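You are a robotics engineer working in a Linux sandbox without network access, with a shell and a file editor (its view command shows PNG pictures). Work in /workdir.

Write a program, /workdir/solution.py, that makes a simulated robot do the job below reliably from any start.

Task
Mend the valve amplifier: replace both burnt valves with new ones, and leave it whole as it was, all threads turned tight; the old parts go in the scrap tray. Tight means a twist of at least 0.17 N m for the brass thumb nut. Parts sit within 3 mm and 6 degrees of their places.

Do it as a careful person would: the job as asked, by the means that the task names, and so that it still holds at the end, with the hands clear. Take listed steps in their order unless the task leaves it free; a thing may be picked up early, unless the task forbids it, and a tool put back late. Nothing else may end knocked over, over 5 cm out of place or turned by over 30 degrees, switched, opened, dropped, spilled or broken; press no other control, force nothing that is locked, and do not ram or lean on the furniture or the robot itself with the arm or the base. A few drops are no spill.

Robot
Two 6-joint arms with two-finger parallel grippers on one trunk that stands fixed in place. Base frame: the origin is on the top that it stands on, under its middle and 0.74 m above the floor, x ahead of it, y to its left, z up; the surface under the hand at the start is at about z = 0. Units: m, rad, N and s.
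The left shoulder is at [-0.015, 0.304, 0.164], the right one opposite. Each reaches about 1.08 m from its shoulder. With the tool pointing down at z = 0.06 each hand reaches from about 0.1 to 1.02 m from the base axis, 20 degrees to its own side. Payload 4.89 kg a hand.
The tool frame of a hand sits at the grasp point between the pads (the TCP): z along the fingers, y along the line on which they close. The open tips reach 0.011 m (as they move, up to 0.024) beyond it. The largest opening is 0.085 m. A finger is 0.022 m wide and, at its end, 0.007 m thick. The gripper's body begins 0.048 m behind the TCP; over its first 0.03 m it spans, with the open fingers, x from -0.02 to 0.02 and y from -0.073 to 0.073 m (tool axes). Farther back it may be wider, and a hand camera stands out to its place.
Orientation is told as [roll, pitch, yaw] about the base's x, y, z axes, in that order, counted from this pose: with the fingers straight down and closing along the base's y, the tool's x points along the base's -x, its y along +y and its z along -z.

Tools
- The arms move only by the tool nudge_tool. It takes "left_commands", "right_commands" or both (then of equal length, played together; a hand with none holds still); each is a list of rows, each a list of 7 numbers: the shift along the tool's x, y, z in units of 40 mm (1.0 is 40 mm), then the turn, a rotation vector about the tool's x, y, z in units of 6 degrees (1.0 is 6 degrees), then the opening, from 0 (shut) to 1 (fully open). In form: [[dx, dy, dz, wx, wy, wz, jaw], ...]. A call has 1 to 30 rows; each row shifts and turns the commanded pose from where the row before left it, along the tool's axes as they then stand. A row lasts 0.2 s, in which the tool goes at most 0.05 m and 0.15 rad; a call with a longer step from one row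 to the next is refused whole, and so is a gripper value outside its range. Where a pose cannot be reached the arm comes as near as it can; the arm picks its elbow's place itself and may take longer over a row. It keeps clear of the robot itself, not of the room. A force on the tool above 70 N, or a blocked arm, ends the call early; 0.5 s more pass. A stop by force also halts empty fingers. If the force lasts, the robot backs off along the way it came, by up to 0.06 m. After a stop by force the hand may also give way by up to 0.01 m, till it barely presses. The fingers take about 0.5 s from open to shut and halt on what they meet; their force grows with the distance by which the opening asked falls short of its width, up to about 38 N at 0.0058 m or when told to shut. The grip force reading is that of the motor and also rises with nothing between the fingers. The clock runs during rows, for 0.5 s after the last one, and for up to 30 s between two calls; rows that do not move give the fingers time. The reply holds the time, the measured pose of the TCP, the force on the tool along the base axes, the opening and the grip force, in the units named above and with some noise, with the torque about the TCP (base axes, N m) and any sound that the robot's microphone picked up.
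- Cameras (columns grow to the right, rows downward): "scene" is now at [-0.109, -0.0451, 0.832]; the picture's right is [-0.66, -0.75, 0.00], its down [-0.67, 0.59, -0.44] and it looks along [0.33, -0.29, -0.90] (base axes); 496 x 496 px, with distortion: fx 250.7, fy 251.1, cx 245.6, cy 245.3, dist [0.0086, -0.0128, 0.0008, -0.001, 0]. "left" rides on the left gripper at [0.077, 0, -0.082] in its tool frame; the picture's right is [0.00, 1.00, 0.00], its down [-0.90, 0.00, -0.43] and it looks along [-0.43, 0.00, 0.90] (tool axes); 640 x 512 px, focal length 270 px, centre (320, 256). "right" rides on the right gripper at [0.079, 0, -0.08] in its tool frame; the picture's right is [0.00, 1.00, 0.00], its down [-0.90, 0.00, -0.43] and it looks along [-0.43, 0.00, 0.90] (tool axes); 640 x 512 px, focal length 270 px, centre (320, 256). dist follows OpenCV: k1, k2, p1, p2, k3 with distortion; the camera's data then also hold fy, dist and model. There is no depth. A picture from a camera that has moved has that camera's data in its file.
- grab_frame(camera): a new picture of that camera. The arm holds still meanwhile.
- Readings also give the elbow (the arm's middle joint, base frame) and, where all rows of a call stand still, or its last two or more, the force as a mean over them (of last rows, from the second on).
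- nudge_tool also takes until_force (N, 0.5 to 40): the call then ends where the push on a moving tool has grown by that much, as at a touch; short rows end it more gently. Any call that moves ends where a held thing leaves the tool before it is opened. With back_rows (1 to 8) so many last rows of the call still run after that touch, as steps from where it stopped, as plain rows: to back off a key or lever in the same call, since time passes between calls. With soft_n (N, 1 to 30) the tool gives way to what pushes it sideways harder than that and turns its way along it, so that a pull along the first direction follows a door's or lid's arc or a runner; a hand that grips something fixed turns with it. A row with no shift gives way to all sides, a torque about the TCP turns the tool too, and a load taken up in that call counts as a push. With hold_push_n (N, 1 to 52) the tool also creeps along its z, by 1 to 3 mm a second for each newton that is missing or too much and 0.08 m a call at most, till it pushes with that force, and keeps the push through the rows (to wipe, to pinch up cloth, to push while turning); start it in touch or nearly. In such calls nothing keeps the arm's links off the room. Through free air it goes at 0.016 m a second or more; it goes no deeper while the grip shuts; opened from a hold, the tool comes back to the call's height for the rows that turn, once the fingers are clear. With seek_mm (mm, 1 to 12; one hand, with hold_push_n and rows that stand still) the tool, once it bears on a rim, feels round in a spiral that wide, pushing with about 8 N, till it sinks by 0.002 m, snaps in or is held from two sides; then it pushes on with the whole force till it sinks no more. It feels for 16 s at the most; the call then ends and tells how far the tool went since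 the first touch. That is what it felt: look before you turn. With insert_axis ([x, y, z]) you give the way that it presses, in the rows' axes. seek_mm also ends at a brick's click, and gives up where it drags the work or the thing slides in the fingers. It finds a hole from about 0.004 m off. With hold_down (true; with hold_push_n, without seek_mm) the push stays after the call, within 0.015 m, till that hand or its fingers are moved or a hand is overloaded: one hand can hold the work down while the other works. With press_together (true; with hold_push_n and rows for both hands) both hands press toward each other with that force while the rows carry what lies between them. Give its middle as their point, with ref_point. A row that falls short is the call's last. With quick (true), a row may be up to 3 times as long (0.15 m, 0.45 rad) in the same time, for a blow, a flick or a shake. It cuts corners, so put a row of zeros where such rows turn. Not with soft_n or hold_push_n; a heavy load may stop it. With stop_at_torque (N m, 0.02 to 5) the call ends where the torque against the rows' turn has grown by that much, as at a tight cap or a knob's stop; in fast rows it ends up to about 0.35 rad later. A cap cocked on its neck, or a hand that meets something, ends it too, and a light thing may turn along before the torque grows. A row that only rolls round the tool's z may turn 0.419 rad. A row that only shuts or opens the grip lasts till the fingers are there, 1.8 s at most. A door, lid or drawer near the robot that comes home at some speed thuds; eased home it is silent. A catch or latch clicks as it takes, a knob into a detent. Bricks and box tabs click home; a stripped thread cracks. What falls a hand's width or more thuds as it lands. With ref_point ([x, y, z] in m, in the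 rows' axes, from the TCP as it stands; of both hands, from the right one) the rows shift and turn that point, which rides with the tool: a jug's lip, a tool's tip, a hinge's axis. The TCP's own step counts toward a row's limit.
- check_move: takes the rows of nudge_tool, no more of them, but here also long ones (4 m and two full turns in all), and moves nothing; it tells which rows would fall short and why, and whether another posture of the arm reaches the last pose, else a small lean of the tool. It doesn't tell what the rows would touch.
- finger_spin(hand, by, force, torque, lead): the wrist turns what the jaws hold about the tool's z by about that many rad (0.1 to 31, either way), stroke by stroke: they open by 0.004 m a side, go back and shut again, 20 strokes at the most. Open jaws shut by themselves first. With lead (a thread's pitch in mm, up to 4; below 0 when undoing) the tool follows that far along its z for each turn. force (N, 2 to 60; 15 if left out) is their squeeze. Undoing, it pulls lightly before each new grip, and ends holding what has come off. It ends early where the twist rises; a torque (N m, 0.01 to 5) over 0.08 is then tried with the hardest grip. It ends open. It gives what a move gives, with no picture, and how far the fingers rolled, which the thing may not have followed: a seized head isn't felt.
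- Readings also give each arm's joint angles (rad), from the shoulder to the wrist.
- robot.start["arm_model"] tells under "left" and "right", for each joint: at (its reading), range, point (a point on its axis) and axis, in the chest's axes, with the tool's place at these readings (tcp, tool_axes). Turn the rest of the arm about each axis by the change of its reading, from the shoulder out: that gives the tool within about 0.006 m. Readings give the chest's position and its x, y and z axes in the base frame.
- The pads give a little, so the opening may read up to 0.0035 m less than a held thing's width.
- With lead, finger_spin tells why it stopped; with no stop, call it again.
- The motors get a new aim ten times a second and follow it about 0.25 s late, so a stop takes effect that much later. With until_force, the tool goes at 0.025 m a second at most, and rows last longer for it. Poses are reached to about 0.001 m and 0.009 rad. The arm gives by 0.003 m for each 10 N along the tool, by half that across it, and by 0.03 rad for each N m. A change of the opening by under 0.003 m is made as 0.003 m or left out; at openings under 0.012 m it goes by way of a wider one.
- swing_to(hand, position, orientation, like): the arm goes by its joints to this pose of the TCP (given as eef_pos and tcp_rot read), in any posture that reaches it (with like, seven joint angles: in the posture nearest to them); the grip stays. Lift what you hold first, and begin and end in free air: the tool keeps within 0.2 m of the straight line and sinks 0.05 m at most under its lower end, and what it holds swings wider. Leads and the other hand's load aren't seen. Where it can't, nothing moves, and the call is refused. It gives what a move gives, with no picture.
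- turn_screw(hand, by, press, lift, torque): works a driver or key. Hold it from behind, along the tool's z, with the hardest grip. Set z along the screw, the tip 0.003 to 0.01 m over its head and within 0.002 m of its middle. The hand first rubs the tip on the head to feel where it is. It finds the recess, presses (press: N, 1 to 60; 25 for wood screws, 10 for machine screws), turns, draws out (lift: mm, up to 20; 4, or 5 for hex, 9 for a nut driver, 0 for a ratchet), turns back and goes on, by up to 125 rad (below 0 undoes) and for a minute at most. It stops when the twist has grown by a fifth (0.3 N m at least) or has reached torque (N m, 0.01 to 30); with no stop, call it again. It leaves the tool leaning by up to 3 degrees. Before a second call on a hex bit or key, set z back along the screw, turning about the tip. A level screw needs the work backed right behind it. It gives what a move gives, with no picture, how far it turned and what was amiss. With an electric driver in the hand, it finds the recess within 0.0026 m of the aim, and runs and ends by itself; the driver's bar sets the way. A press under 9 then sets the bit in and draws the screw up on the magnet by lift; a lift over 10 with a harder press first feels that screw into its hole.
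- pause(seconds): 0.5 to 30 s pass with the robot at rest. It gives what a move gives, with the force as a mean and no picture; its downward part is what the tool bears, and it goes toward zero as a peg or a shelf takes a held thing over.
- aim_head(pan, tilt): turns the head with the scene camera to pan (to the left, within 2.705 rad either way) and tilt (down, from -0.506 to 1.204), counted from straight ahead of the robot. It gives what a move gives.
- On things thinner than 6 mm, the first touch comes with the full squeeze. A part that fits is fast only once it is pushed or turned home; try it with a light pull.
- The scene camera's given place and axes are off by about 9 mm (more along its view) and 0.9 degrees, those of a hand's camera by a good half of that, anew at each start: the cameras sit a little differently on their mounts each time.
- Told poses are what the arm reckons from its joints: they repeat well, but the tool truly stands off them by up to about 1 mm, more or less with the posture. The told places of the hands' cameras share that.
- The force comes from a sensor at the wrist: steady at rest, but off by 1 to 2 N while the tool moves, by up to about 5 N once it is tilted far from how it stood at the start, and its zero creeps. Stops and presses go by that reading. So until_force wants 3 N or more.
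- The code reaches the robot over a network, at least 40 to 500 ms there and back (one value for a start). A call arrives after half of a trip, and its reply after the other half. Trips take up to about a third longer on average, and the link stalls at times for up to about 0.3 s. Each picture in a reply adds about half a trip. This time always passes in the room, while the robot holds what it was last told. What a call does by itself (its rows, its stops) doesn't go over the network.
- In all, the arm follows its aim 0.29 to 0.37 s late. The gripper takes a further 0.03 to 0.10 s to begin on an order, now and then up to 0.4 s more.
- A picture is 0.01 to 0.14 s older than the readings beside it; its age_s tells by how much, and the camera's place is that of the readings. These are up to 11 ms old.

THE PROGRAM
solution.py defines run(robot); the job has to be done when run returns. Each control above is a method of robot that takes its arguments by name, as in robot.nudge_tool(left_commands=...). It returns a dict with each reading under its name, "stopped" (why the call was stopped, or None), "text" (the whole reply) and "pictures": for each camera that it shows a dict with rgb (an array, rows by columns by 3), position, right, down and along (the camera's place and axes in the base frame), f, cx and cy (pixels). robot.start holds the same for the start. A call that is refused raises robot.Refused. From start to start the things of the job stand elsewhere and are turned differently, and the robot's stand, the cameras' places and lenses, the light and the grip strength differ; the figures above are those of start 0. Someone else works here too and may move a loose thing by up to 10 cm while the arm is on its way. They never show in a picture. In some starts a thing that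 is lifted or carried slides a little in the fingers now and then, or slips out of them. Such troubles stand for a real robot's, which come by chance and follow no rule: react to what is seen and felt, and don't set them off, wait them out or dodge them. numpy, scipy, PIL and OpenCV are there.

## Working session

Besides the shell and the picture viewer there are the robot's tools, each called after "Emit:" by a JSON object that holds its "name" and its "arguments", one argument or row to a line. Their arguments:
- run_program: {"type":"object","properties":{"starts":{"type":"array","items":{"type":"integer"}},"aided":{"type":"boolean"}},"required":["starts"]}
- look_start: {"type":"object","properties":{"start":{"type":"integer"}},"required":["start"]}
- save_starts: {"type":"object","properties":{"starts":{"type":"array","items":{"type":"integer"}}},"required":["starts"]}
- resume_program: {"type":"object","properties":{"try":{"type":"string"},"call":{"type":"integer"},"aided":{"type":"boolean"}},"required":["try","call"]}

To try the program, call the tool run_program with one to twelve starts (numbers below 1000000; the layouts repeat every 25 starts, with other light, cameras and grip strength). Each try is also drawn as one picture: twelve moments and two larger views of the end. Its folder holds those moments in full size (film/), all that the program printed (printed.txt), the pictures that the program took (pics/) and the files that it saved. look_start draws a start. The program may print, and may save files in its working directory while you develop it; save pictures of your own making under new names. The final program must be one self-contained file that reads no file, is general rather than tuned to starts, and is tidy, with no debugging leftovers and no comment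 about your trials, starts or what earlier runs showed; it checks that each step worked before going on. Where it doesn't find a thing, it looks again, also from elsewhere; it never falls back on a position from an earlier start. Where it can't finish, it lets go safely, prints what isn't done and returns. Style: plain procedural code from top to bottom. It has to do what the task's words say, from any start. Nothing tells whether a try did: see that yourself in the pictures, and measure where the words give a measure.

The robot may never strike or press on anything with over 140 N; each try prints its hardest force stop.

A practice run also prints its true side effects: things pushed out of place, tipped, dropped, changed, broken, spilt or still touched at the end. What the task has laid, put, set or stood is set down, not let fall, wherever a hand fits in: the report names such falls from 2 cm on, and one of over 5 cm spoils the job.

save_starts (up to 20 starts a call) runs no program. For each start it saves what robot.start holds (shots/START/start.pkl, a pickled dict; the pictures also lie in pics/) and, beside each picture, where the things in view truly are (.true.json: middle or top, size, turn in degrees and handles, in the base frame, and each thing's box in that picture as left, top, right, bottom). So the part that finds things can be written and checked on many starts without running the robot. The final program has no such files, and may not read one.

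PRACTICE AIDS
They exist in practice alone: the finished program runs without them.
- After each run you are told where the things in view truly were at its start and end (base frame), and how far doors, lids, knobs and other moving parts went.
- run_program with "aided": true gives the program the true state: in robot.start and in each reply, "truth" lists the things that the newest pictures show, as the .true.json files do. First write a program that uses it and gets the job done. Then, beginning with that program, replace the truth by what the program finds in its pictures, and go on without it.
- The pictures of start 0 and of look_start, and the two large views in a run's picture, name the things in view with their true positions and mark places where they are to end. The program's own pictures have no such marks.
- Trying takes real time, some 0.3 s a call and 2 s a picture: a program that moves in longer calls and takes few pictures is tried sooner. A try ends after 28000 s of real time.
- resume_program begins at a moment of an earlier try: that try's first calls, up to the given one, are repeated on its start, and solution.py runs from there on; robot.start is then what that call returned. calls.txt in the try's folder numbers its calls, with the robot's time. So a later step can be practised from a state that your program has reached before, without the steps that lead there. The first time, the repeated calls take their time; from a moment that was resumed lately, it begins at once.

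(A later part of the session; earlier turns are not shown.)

Emit:
{"name": "run_program", "arguments": {
  "starts": [212,213,214,215,216,217,218,219,220,221,222,223]
}}

```text
start 212: the program ran to its end; ended at 1625 s after 433 calls; force stops 0; side effects: none; picture: runs/063_start212/film.png
truly, at the start (base frame, m): valve amplifier middle [0.308, -0.175, 0.086], turned -108.0 degrees; valve cage middle [0.281, -0.166, 0.117], turned -108.0 degrees; valve middle [0.358, -0.48, 0.015], turned 76.0 degrees; valve middle [0.281, -0.166, 0.099], turned -108.0 degrees; valve middle [0.242, -0.353, 0.015], turned -36.0 degrees; brass thumb nut middle [0.305, -0.092, 0.165], turned -108.0 degrees; brass thumb nut middle [0.257, -0.24, 0.165], turned -108.0 degrees; burnt valve middle [0.295, -0.124, 0.099], turned -108.0 degrees; burnt valve middle [0.268, -0.208, 0.099], turned -108.0 degrees; scrap tray top [0.181, 0.064, 0.004], turned -103.0 degrees; amplifier leaflet middle [0.585, -0.175, 0.233], turned -90.0 degrees; white synth lead middle [0.439, -0.565, 0.002]; blue synth lead middle [0.439, -0.645, 0.002]; white mini plug middle [0.321, -0.545, 0.006], turned 90.0 degrees; valve holder middle [0.296, -0.43, 0.011], turned -90.0 degrees; white mini plug middle [0.321, -0.585, 0.006], turned 90.0 degrees
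truly, at the end (base frame, m): valve amplifier middle [0.306, -0.175, 0.086], turned -108.0 degrees; valve cage middle [0.28, -0.168, 0.117], turned -108.0 degrees; valve middle [0.266, -0.209, 0.099], turned -108.0 degrees; valve middle [0.28, -0.166, 0.099], turned -108.0 degrees; valve middle [0.293, -0.125, 0.099], turned -108.0 degrees; brass thumb nut middle [0.303, -0.092, 0.165], turned -34.0 degrees; brass thumb nut middle [0.256, -0.241, 0.165], turned -153.0 degrees; burnt valve middle [0.219, 0.043, 0.019], turned -26.0 degrees; burnt valve middle [0.169, 0.058, 0.019], turned -11.0 degrees; scrap tray top [0.181, 0.063, 0.004], turned -103.0 degrees; amplifier leaflet middle [0.585, -0.175, 0.233], turned -90.0 degrees; valve holder middle [0.296, -0.43, 0.011], turned -90.0 degrees
The amplifier is mended.

start 213: the program ran to its end; ended at 1723 s after 517 calls; force stops 0; side effects: none; picture: runs/063_start213/film.png
truly, at the start (base frame, m): valve amplifier middle [0.274, -0.357, 0.086], turned -68.0 degrees; valve cage middle [0.248, -0.368, 0.117], turned -68.0 degrees; valve middle [0.369, -0.622, 0.015], turned 113.0 degrees; valve middle [0.116, -0.606, 0.015], turned -147.0 degrees; brass thumb nut middle [0.218, -0.296, 0.165], turned -68.0 degrees; brass thumb nut middle [0.277, -0.44, 0.165], turned -68.0 degrees; burnt valve middle [0.264, -0.409, 0.099], turned -68.0 degrees; scrap tray top [0.159, -0.083, 0.004], turned -82.0 degrees; amplifier leaflet middle [0.535, -0.325, 0.233], turned -90.0 degrees; tape machine knob middle [0.371, 0.035, 0.009], turned -90.0 degrees; empty gold reel middle [0.418, 0.148, 0.013], turned -90.0 degrees; reel platter middle [0.311, 0.065, 0.006], turned -90.0 degrees
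truly, at the end (base frame, m): valve amplifier middle [0.275, -0.358, 0.086], turned -68.0 degrees; valve cage middle [0.248, -0.368, 0.117], turned -68.0 degrees; brass thumb nut middle [0.219, -0.296, 0.165], turned 56.0 degrees; brass thumb nut middle [0.278, -0.441, 0.165], turned 151.0 degrees; burnt valve middle [0.195, -0.083, 0.019], turned -14.0 degrees; burnt valve middle [0.138, -0.094, 0.019], turned -47.0 degrees; scrap tray top [0.159, -0.083, 0.004], turned -82.0 degrees; amplifier leaflet middle [0.535, -0.325, 0.233], turned -90.0 degrees; scrap tray middle [0.159, -0.083, 0.016], turned -82.0 degrees
tighten_nut: the jaws did not close on the nut 1
The amplifier is mended.

start 214: the program ran to its end; ended at 2435 s after 795 calls; force stops 0; side effects: none; picture: runs/063_start214/film.png
truly, at the start (base frame, m): valve amplifier middle [0.354, -0.534, 0.086], turned -92.0 degrees; valve cage middle [0.326, -0.533, 0.117], turned -92.0 degrees; valve middle [0.151, -0.759, 0.015], turned -75.0 degrees; valve middle [0.328, -0.795, 0.015], turned -66.0 degrees; brass thumb nut middle [0.329, -0.456, 0.165], turned -92.0 degrees; brass thumb nut middle [0.323, -0.611, 0.165], turned -92.0 degrees; burnt valve middle [0.328, -0.49, 0.099], turned -92.0 degrees; burnt valve middle [0.325, -0.577, 0.099], turned -92.0 degrees; scrap tray top [0.298, -0.283, 0.004], turned -90.0 degrees; blue mini plug middle [0.321, -0.925, 0.006], turned 90.0 degrees; white mini plug middle [0.321, -0.885, 0.006], turned 90.0 degrees; blue mini plug middle [0.321, -0.965, 0.006], turned 90.0 degrees; white mini plug middle [0.321, -0.845, 0.006], turned 90.0 degrees; green mini plug middle [0.321, -1.005, 0.006], turned 90.0 degrees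; reel platter middle [0.361, -0.085, 0.006], turned -90.0 degrees; tape machine knob middle [0.421, -0.115, 0.009], turned -90.0 degrees
truly, at the end (base frame, m): valve amplifier middle [0.354, -0.535, 0.086], turned -92.0 degrees; valve retainer bar middle [0.167, -0.648, 0.006], turned 45.0 degrees; valve cage middle [0.12, -0.083, 0.062], turned -90.0 degrees; brass thumb nut middle [0.42, -0.353, 0.007], turned -32.0 degrees; brass thumb nut middle [0.422, -0.263, 0.007], turned -16.0 degrees; burnt valve middle [0.278, -0.26, 0.019], turned -104.0 degrees; burnt valve middle [0.316, -0.295, 0.03], turned 81.0 degrees; scrap tray top [0.298, -0.284, 0.004], turned -90.0 degrees; valve holder middle [0.267, -0.724, 0.011], turned -92.0 degrees; white synth lead middle [0.439, -0.865, 0.002]; blue synth lead middle [0.44, -0.945, 0.002]; scrap tray middle [0.298, -0.284, 0.016], turned -90.0 degrees
refit: the bar does not go into its place
refit: the bar does not go into its place
refit: the bar does not go into its place
refit: the bar does not go into its place
refit: the bar does not go into its place
refit: the bar does not go into its place
refit: the bar does not go into its place
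Stopped: refit failed again and again. Not done: close amplifier, slide amplifier back, draw hand back

start 215: the program ran to its end; ended at 1686 s after 500 calls; force stops 0; side effects: none; picture: runs/063_start215/film.png
truly, at the start (base frame, m): valve amplifier middle [0.262, -0.256, 0.086], turned -59.0 degrees; valve cage middle [0.238, -0.27, 0.117], turned -59.0 degrees; valve middle [0.23, -0.567, 0.015], turned -116.0 degrees; valve middle [0.339, -0.474, 0.015], turned 161.0 degrees; brass thumb nut middle [0.198, -0.203, 0.165], turned -59.0 degrees; brass thumb nut middle [0.277, -0.337, 0.165], turned -59.0 degrees; scrap tray top [0.345, 0.028, 0.004], turned -95.0 degrees; amplifier leaflet middle [0.535, -0.225, 0.233], turned -90.0 degrees; scrap tray middle [0.345, 0.028, 0.016], turned -95.0 degrees; valve holder middle [0.246, -0.48, 0.011], turned -90.0 degrees
truly, at the end (base frame, m): valve amplifier middle [0.262, -0.259, 0.086], turned -62.0 degrees; valve cage middle [0.236, -0.271, 0.117], turned -61.0 degrees; valve middle [0.216, -0.233, 0.099], turned 118.0 degrees; brass thumb nut middle [0.2, -0.203, 0.165], turned -116.0 degrees; brass thumb nut middle [0.274, -0.341, 0.165], turned -112.0 degrees; burnt valve middle [0.349, 0.037, 0.019], turned 15.0 degrees; burnt valve middle [0.39, 0.026, 0.019], turned -159.0 degrees; scrap tray top [0.345, 0.026, 0.004], turned -95.0 degrees; amplifier leaflet middle [0.535, -0.225, 0.233], turned -90.0 degrees
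The amplifier is mended.

start 216: the program ran to its end; ended at 1701 s after 529 calls; force stops 0; side effects: none; picture: runs/063_start216/film.png
truly, at the start (base frame, m): valve amplifier middle [0.253, -0.608, 0.086], turned -79.0 degrees; valve cage middle [0.225, -0.613, 0.117], turned -79.0 degrees; valve middle [0.422, -0.755, 0.015], turned -91.0 degrees; valve middle [0.256, -0.875, 0.015], turned -116.0 degrees; brass thumb nut middle [0.211, -0.536, 0.165], turned -79.0 degrees; brass thumb nut middle [0.24, -0.69, 0.165], turned -79.0 degrees; scrap tray top [0.307, -0.352, 0.004], turned -84.0 degrees; amplifier leaflet middle [0.585, -0.575, 0.233], turned -90.0 degrees; tape machine leaflet middle [0.648, 0.16, 0.218], turned -90.0 degrees; empty gold reel middle [0.468, -0.102, 0.013], turned -90.0 degrees; guide roller middle [0.361, -0.05, 0.009], turned -90.0 degrees; reel nut middle [0.361, -0.115, 0.007], turned -90.0 degrees; tape machine knob middle [0.421, -0.215, 0.009], turned -90.0 degrees; reel platter middle [0.361, -0.185, 0.006], turned -90.0 degrees; capstan sleeve middle [0.301, -0.05, 0.009], turned -90.0 degrees; pinch roller middle [0.301, -0.115, 0.009], turned -90.0 degrees
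truly, at the end (base frame, m): valve amplifier middle [0.277, -0.619, 0.086], turned -90.0 degrees; valve cage middle [0.25, -0.62, 0.117], turned -90.0 degrees; valve middle [0.249, -0.575, 0.099], turned 90.0 degrees; brass thumb nut middle [0.25, -0.541, 0.165], turned -26.0 degrees; brass thumb nut middle [0.249, -0.697, 0.165], turned 158.0 degrees; burnt valve middle [0.265, -0.359, 0.019], turned 20.0 degrees; burnt valve middle [0.336, -0.352, 0.019], turned -35.0 degrees; scrap tray top [0.307, -0.352, 0.004], turned -84.0 degrees; scrap tray middle [0.307, -0.352, 0.016], turned -84.0 degrees; tape machine knob middle [0.301, -0.185, 0.009], turned -90.0 degrees; reel platter middle [0.361, -0.185, 0.006], turned -90.0 degrees; tape machine knob middle [0.421, -0.215, 0.009], turned -90.0 degrees; roller cap middle [0.246, -0.17, 0.006], turned -90.0 degrees; pinch roller middle [0.301, -0.115, 0.009], turned -90.0 degrees; reel nut middle [0.361, -0.115, 0.007], turned -90.0 degrees; roller cap middle [0.246, -0.11, 0.006], turned -90.0 degrees
tighten_nut: the jaws did not close on the nut 0
The amplifier is mended.

start 217: the program ran to its end; ended at 1472 s after 449 calls; force stops 0; side effects: none; picture: runs/063_start217/film.png
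truly, at the start (base frame, m): valve amplifier middle [0.301, -0.172, 0.086], turned -105.0 degrees; valve cage middle [0.274, -0.165, 0.117], turned -105.0 degrees; valve middle [0.438, -0.38, 0.015], turned 165.0 degrees; valve middle [0.274, -0.165, 0.099], turned -105.0 degrees; valve middle [0.195, -0.384, 0.015], turned -93.0 degrees; brass thumb nut middle [0.294, -0.09, 0.165], turned -105.0 degrees; brass thumb nut middle [0.254, -0.24, 0.165], turned -105.0 degrees; burnt valve middle [0.286, -0.122, 0.099], turned -105.0 degrees; burnt valve middle [0.263, -0.207, 0.099], turned -105.0 degrees; scrap tray top [0.309, 0.068, 0.004], turned -103.0 degrees; amplifier leaflet middle [0.585, -0.175, 0.233], turned -90.0 degrees; valve holder middle [0.35, -0.431, 0.011], turned -90.0 degrees; white mini plug middle [0.321, -0.545, 0.006], turned 90.0 degrees; white synth lead middle [0.439, -0.565, 0.002]; white mini plug middle [0.321, -0.585, 0.006], turned 90.0 degrees; blue mini plug middle [0.321, -0.625, 0.006], turned 90.0 degrees
truly, at the end (base frame, m): valve amplifier middle [0.3, -0.172, 0.086], turned -105.0 degrees; valve cage middle [0.273, -0.164, 0.117], turned -105.0 degrees; valve middle [0.262, -0.208, 0.099], turned -15.0 degrees; valve middle [0.273, -0.165, 0.099], turned -105.0 degrees; valve middle [0.284, -0.123, 0.099], turned -105.0 degrees; brass thumb nut middle [0.293, -0.09, 0.165], turned 168.0 degrees; brass thumb nut middle [0.253, -0.241, 0.165], turned 78.0 degrees; burnt valve middle [0.278, 0.078, 0.019], turned 6.0 degrees; burnt valve middle [0.337, 0.051, 0.019], turned -11.0 degrees; scrap tray top [0.309, 0.067, 0.004], turned -102.0 degrees; amplifier leaflet middle [0.585, -0.175, 0.233], turned -90.0 degrees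; valve holder middle [0.35, -0.431, 0.011], turned -90.0 degrees
The amplifier is mended.

start 218: the program ran to its end; ended at 1358 s after 420 calls; force stops 0; side effects: none; picture: runs/063_start218/film.png
truly, at the start (base frame, m): valve amplifier middle [0.245, -0.195, 0.086], turned -77.0 degrees; valve cage middle [0.218, -0.201, 0.117], turned -77.0 degrees; valve middle [0.285, -0.385, 0.015], turned 114.0 degrees; valve middle [0.231, -0.356, 0.015], turned 76.0 degrees; brass thumb nut middle [0.201, -0.125, 0.165], turned -77.0 degrees; brass thumb nut middle [0.235, -0.277, 0.165], turned -77.0 degrees; scrap tray top [0.358, 0.027, 0.004], turned -91.0 degrees; amplifier leaflet middle [0.535, -0.225, 0.233], turned -90.0 degrees; scrap tray middle [0.358, 0.027, 0.016], turned -91.0 degrees; valve holder middle [0.246, -0.48, 0.011], turned -90.0 degrees; tape machine knob middle [0.371, 0.135, 0.009], turned -90.0 degrees
truly, at the end (base frame, m): valve amplifier middle [0.244, -0.195, 0.086], turned -77.0 degrees; valve cage middle [0.217, -0.201, 0.117], turned -77.0 degrees; valve middle [0.207, -0.159, 0.099], turned -77.0 degrees; valve middle [0.227, -0.245, 0.099], turned -77.0 degrees; brass thumb nut middle [0.199, -0.126, 0.165], turned -125.0 degrees; brass thumb nut middle [0.234, -0.278, 0.165], turned -102.0 degrees; burnt valve middle [0.318, 0.022, 0.019], turned 27.0 degrees; burnt valve middle [0.373, 0.019, 0.019], turned 0.0 degrees; scrap tray top [0.358, 0.026, 0.004], turned -90.0 degrees; amplifier leaflet middle [0.535, -0.225, 0.233], turned -90.0 degrees; valve holder middle [0.246, -0.48, 0.011], turned -90.0 degrees
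The amplifier is mended.

start 219: the program ran to its end; ended at 1485 s after 466 calls; force stops 0; side effects: none; picture: runs/063_start219/film.png
truly, at the start (base frame, m): valve amplifier middle [0.307, -0.334, 0.086], turned -57.0 degrees; valve cage middle [0.283, -0.349, 0.117], turned -57.0 degrees; valve middle [0.169, -0.587, 0.015], turned -81.0 degrees; valve middle [0.283, -0.349, 0.099], turned -57.0 degrees; valve middle [0.259, -0.595, 0.015], turned -132.0 degrees; brass thumb nut middle [0.241, -0.283, 0.165], turned -57.0 degrees; brass thumb nut middle [0.325, -0.415, 0.165], turned -57.0 degrees; burnt valve middle [0.259, -0.312, 0.099], turned -57.0 degrees; burnt valve middle [0.307, -0.386, 0.099], turned -57.0 degrees; scrap tray top [0.395, -0.071, 0.004], turned -102.0 degrees; amplifier leaflet middle [0.585, -0.275, 0.233], turned -90.0 degrees; valve holder middle [0.296, -0.53, 0.011], turned -90.0 degrees
truly, at the end (base frame, m): valve amplifier middle [0.306, -0.337, 0.086], turned -58.0 degrees; valve cage middle [0.282, -0.353, 0.117], turned -58.0 degrees; valve middle [0.282, -0.352, 0.099], turned -58.0 degrees; valve middle [0.259, -0.315, 0.099], turned 122.0 degrees; brass thumb nut middle [0.241, -0.286, 0.165], turned -81.0 degrees; brass thumb nut middle [0.324, -0.418, 0.165], turned -84.0 degrees; burnt valve middle [0.354, -0.067, 0.019], turned -6.0 degrees; burnt valve middle [0.406, -0.085, 0.019], turned 0.0 degrees; scrap tray top [0.395, -0.071, 0.004], turned -102.0 degrees; amplifier leaflet middle [0.585, -0.275, 0.233], turned -90.0 degrees; scrap tray middle [0.395, -0.071, 0.016], turned -102.0 degrees
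The amplifier is mended.

start 220: the program ran to its end; ended at 698 s after 179 calls; force stops 0; side effects: none; picture: runs/063_start220/film.png
truly, at the start (base frame, m): valve amplifier middle [0.285, -0.292, 0.086], turned -69.0 degrees; valve cage middle [0.258, -0.301, 0.117], turned -69.0 degrees; valve middle [0.309, -0.598, 0.015], turned -113.0 degrees; valve middle [0.258, -0.301, 0.099], turned -69.0 degrees; valve middle [0.17, -0.484, 0.015], turned -109.0 degrees; brass thumb nut middle [0.231, -0.228, 0.165], turned -69.0 degrees; brass thumb nut middle [0.286, -0.374, 0.165], turned -69.0 degrees; burnt valve middle [0.243, -0.26, 0.099], turned -69.0 degrees; burnt valve middle [0.274, -0.343, 0.099], turned -69.0 degrees; scrap tray top [0.328, -0.023, 0.004], turned -100.0 degrees; amplifier leaflet middle [0.585, -0.275, 0.233], turned -90.0 degrees; green mini plug middle [0.321, -0.845, 0.006], turned 90.0 degrees; desktop synthesizer middle [0.426, -1.05, 0.032], turned -90.0 degrees; tape machine knob middle [0.421, 0.085, 0.009], turned -90.0 degrees; scrap tray middle [0.328, -0.023, 0.016], turned -100.0 degrees
truly, at the end (base frame, m): valve amplifier middle [0.321, -0.287, 0.086], turned -69.0 degrees; valve retainer bar middle [0.295, -0.297, 0.148], turned -69.0 degrees; valve cage middle [0.294, -0.297, 0.132], turned -69.0 degrees; valve middle [0.309, -0.598, 0.015], turned -113.0 degrees; valve middle [0.295, -0.297, 0.099], turned -69.0 degrees; valve middle [0.17, -0.484, 0.015], turned -109.0 degrees; brass thumb nut middle [0.23, -0.147, 0.007], turned -166.0 degrees; brass thumb nut middle [0.211, -0.097, 0.007], turned -122.0 degrees; burnt valve middle [0.279, -0.255, 0.099], turned -69.0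 degrees; burnt valve middle [0.311, -0.338, 0.099], turned -69.0 degrees; scrap tray top [0.328, -0.023, 0.004], turned -100.0 degrees; amplifier leaflet middle [0.585, -0.275, 0.233], turned -90.0 degrees; valve holder middle [0.366, -0.512, 0.011], turned -70.0 degrees; scrap tray middle [0.328, -0.023, 0.016], turned -100.0 degrees
set_aside: the cage has slipped out of the fingers
set_aside: the hand cannot get at the tipped cage
set_aside: the hand cannot get at the tipped cage
set_aside: the hand cannot get at the tipped cage
set_aside: the hand cannot get at the tipped cage
set_aside: the hand cannot get at the tipped cage
set_aside: the hand cannot get at the tipped cage
Stopped: set_aside failed again and again. Not done: open amplifier, swap valves, close amplifier, slide amplifier back, draw hand back

start 221: the program ran to its end; ended at 1689 s after 507 calls; force stops 0; side effects: none; picture: runs/063_start221/film.png
truly, at the start (base frame, m): valve amplifier middle [0.22, -0.182, 0.086], turned -84.0 degrees; valve cage middle [0.192, -0.185, 0.117], turned -84.0 degrees; valve middle [0.415, -0.285, 0.015], turned 147.0 degrees; valve middle [0.415, -0.506, 0.015], turned -72.0 degrees; brass thumb nut middle [0.184, -0.107, 0.165], turned -84.0 degrees; brass thumb nut middle [0.199, -0.263, 0.165], turned -84.0 degrees; scrap tray top [0.256, 0.076, 0.004], turned -125.0 degrees; amplifier leaflet middle [0.585, -0.175, 0.233], turned -90.0 degrees; valve holder middle [0.337, -0.434, 0.011], turned -114.0 degrees; white mini plug middle [0.321, -0.545, 0.006], turned 90.0 degrees
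truly, at the end (base frame, m): valve amplifier middle [0.216, -0.18, 0.086], turned -83.0 degrees; valve cage middle [0.188, -0.183, 0.117], turned -83.0 degrees; valve middle [0.183, -0.14, 0.099], turned -83.0 degrees; valve middle [0.194, -0.227, 0.099], turned -83.0 degrees; brass thumb nut middle [0.179, -0.106, 0.165], turned -163.0 degrees; brass thumb nut middle [0.198, -0.261, 0.165], turned 168.0 degrees; burnt valve middle [0.218, 0.093, 0.019], turned -12.0 degrees; burnt valve middle [0.277, 0.049, 0.019], turned -13.0 degrees; scrap tray top [0.255, 0.076, 0.004], turned -125.0 degrees; amplifier leaflet middle [0.585, -0.175, 0.233], turned -90.0 degrees
The amplifier is mended.

start 222: the program ran to its end; ended at 2085 s after 549 calls; force stops 0; side effects: none; picture: runs/063_start222/film.png
truly, at the start (base frame, m): valve amplifier middle [0.237, -0.164, 0.086], turned -55.0 degrees; valve cage middle [0.214, -0.18, 0.117], turned -55.0 degrees; valve middle [0.375, -0.487, 0.015], turned -47.0 degrees; brass thumb nut middle [0.169, -0.116, 0.165], turned -55.0 degrees; brass thumb nut middle [0.259, -0.243, 0.165], turned -55.0 degrees; scrap tray top [0.29, 0.097, 0.004], turned -74.0 degrees; amplifier leaflet middle [0.585, -0.175, 0.233], turned -90.0 degrees; white synth lead middle [0.439, -0.565, 0.002]; blue synth lead middle [0.439, -0.645, 0.002]
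truly, at the end (base frame, m): valve amplifier middle [0.236, -0.164, 0.086], turned -55.0 degrees; valve cage middle [0.213, -0.18, 0.117], turned -55.0 degrees; valve middle [0.238, -0.216, 0.099], turned 125.0 degrees; brass thumb nut middle [0.168, -0.117, 0.165], turned -76.0 degrees; brass thumb nut middle [0.258, -0.244, 0.165], turned -171.0 degrees; burnt valve middle [0.324, 0.117, 0.019], turned -140.0 degrees; burnt valve middle [0.247, 0.095, 0.019], turned 33.0 degrees; scrap tray top [0.29, 0.098, 0.004], turned -74.0 degrees; amplifier leaflet middle [0.585, -0.175, 0.233], turned -90.0 degrees; valve holder middle [0.384, -0.41, 0.011], turned -82.0 degrees
tighten_nut: the nut 1 has slipped out of the fingers
tighten_nut: the nut 1 did not get tight (it was upside down)
The amplifier is mended.

start 223: the program ran to its end; ended at 1507 s after 396 calls; force stops 0; side effects: none; picture: runs/063_start223/film.png
truly, at the start (base frame, m): valve amplifier middle [0.315, -0.496, 0.086], turned -113.0 degrees; valve cage middle [0.289, -0.485, 0.117], turned -113.0 degrees; valve middle [0.33, -0.78, 0.015], turned 12.0 degrees; valve middle [0.289, -0.485, 0.099], turned -113.0 degrees; valve middle [0.153, -0.658, 0.015], turned 38.0 degrees; brass thumb nut middle [0.319, -0.413, 0.165], turned -113.0 degrees; brass thumb nut middle [0.259, -0.557, 0.165], turned -113.0 degrees; burnt valve middle [0.306, -0.445, 0.099], turned -113.0 degrees; burnt valve middle [0.272, -0.526, 0.099], turned -113.0 degrees; scrap tray top [0.399, -0.217, 0.004], turned -95.0 degrees; empty gold reel middle [0.468, -0.002, 0.013], turned -90.0 degrees; tape machine knob middle [0.421, -0.115, 0.009], turned -90.0 degrees; reel platter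 middle [0.361, -0.085, 0.006], turned -90.0 degrees; scrap tray middle [0.399, -0.217, 0.016], turned -95.0 degrees; reel nut middle [0.361, -0.015, 0.007], turned -90.0 degrees; tape machine leaflet middle [0.648, 0.26, 0.218], turned -90.0 degrees
truly, at the end (base frame, m): valve amplifier middle [0.314, -0.496, 0.086], turned -113.0 degrees; valve cage middle [0.288, -0.485, 0.117], turned -113.0 degrees; valve middle [0.306, -0.444, 0.099], turned 67.0 degrees; valve middle [0.288, -0.485, 0.099], turned -113.0 degrees; valve middle [0.271, -0.525, 0.099], turned 67.0 degrees; brass thumb nut middle [0.319, -0.413, 0.165], turned -146.0 degrees; brass thumb nut middle [0.258, -0.556, 0.165], turned 77.0 degrees; burnt valve middle [0.357, -0.215, 0.019], turned 7.0 degrees; burnt valve middle [0.429, -0.239, 0.019], turned 43.0 degrees; scrap tray top [0.399, -0.218, 0.004], turned -95.0 degrees; amplifier leaflet middle [0.585, -0.475, 0.233], turned -90.0 degrees; scrap tray middle [0.399, -0.218, 0.016], turned -95.0 degrees; tape machine knob middle [0.301, -0.085, 0.009], turned -90.0 degrees
The amplifier is mended.
```

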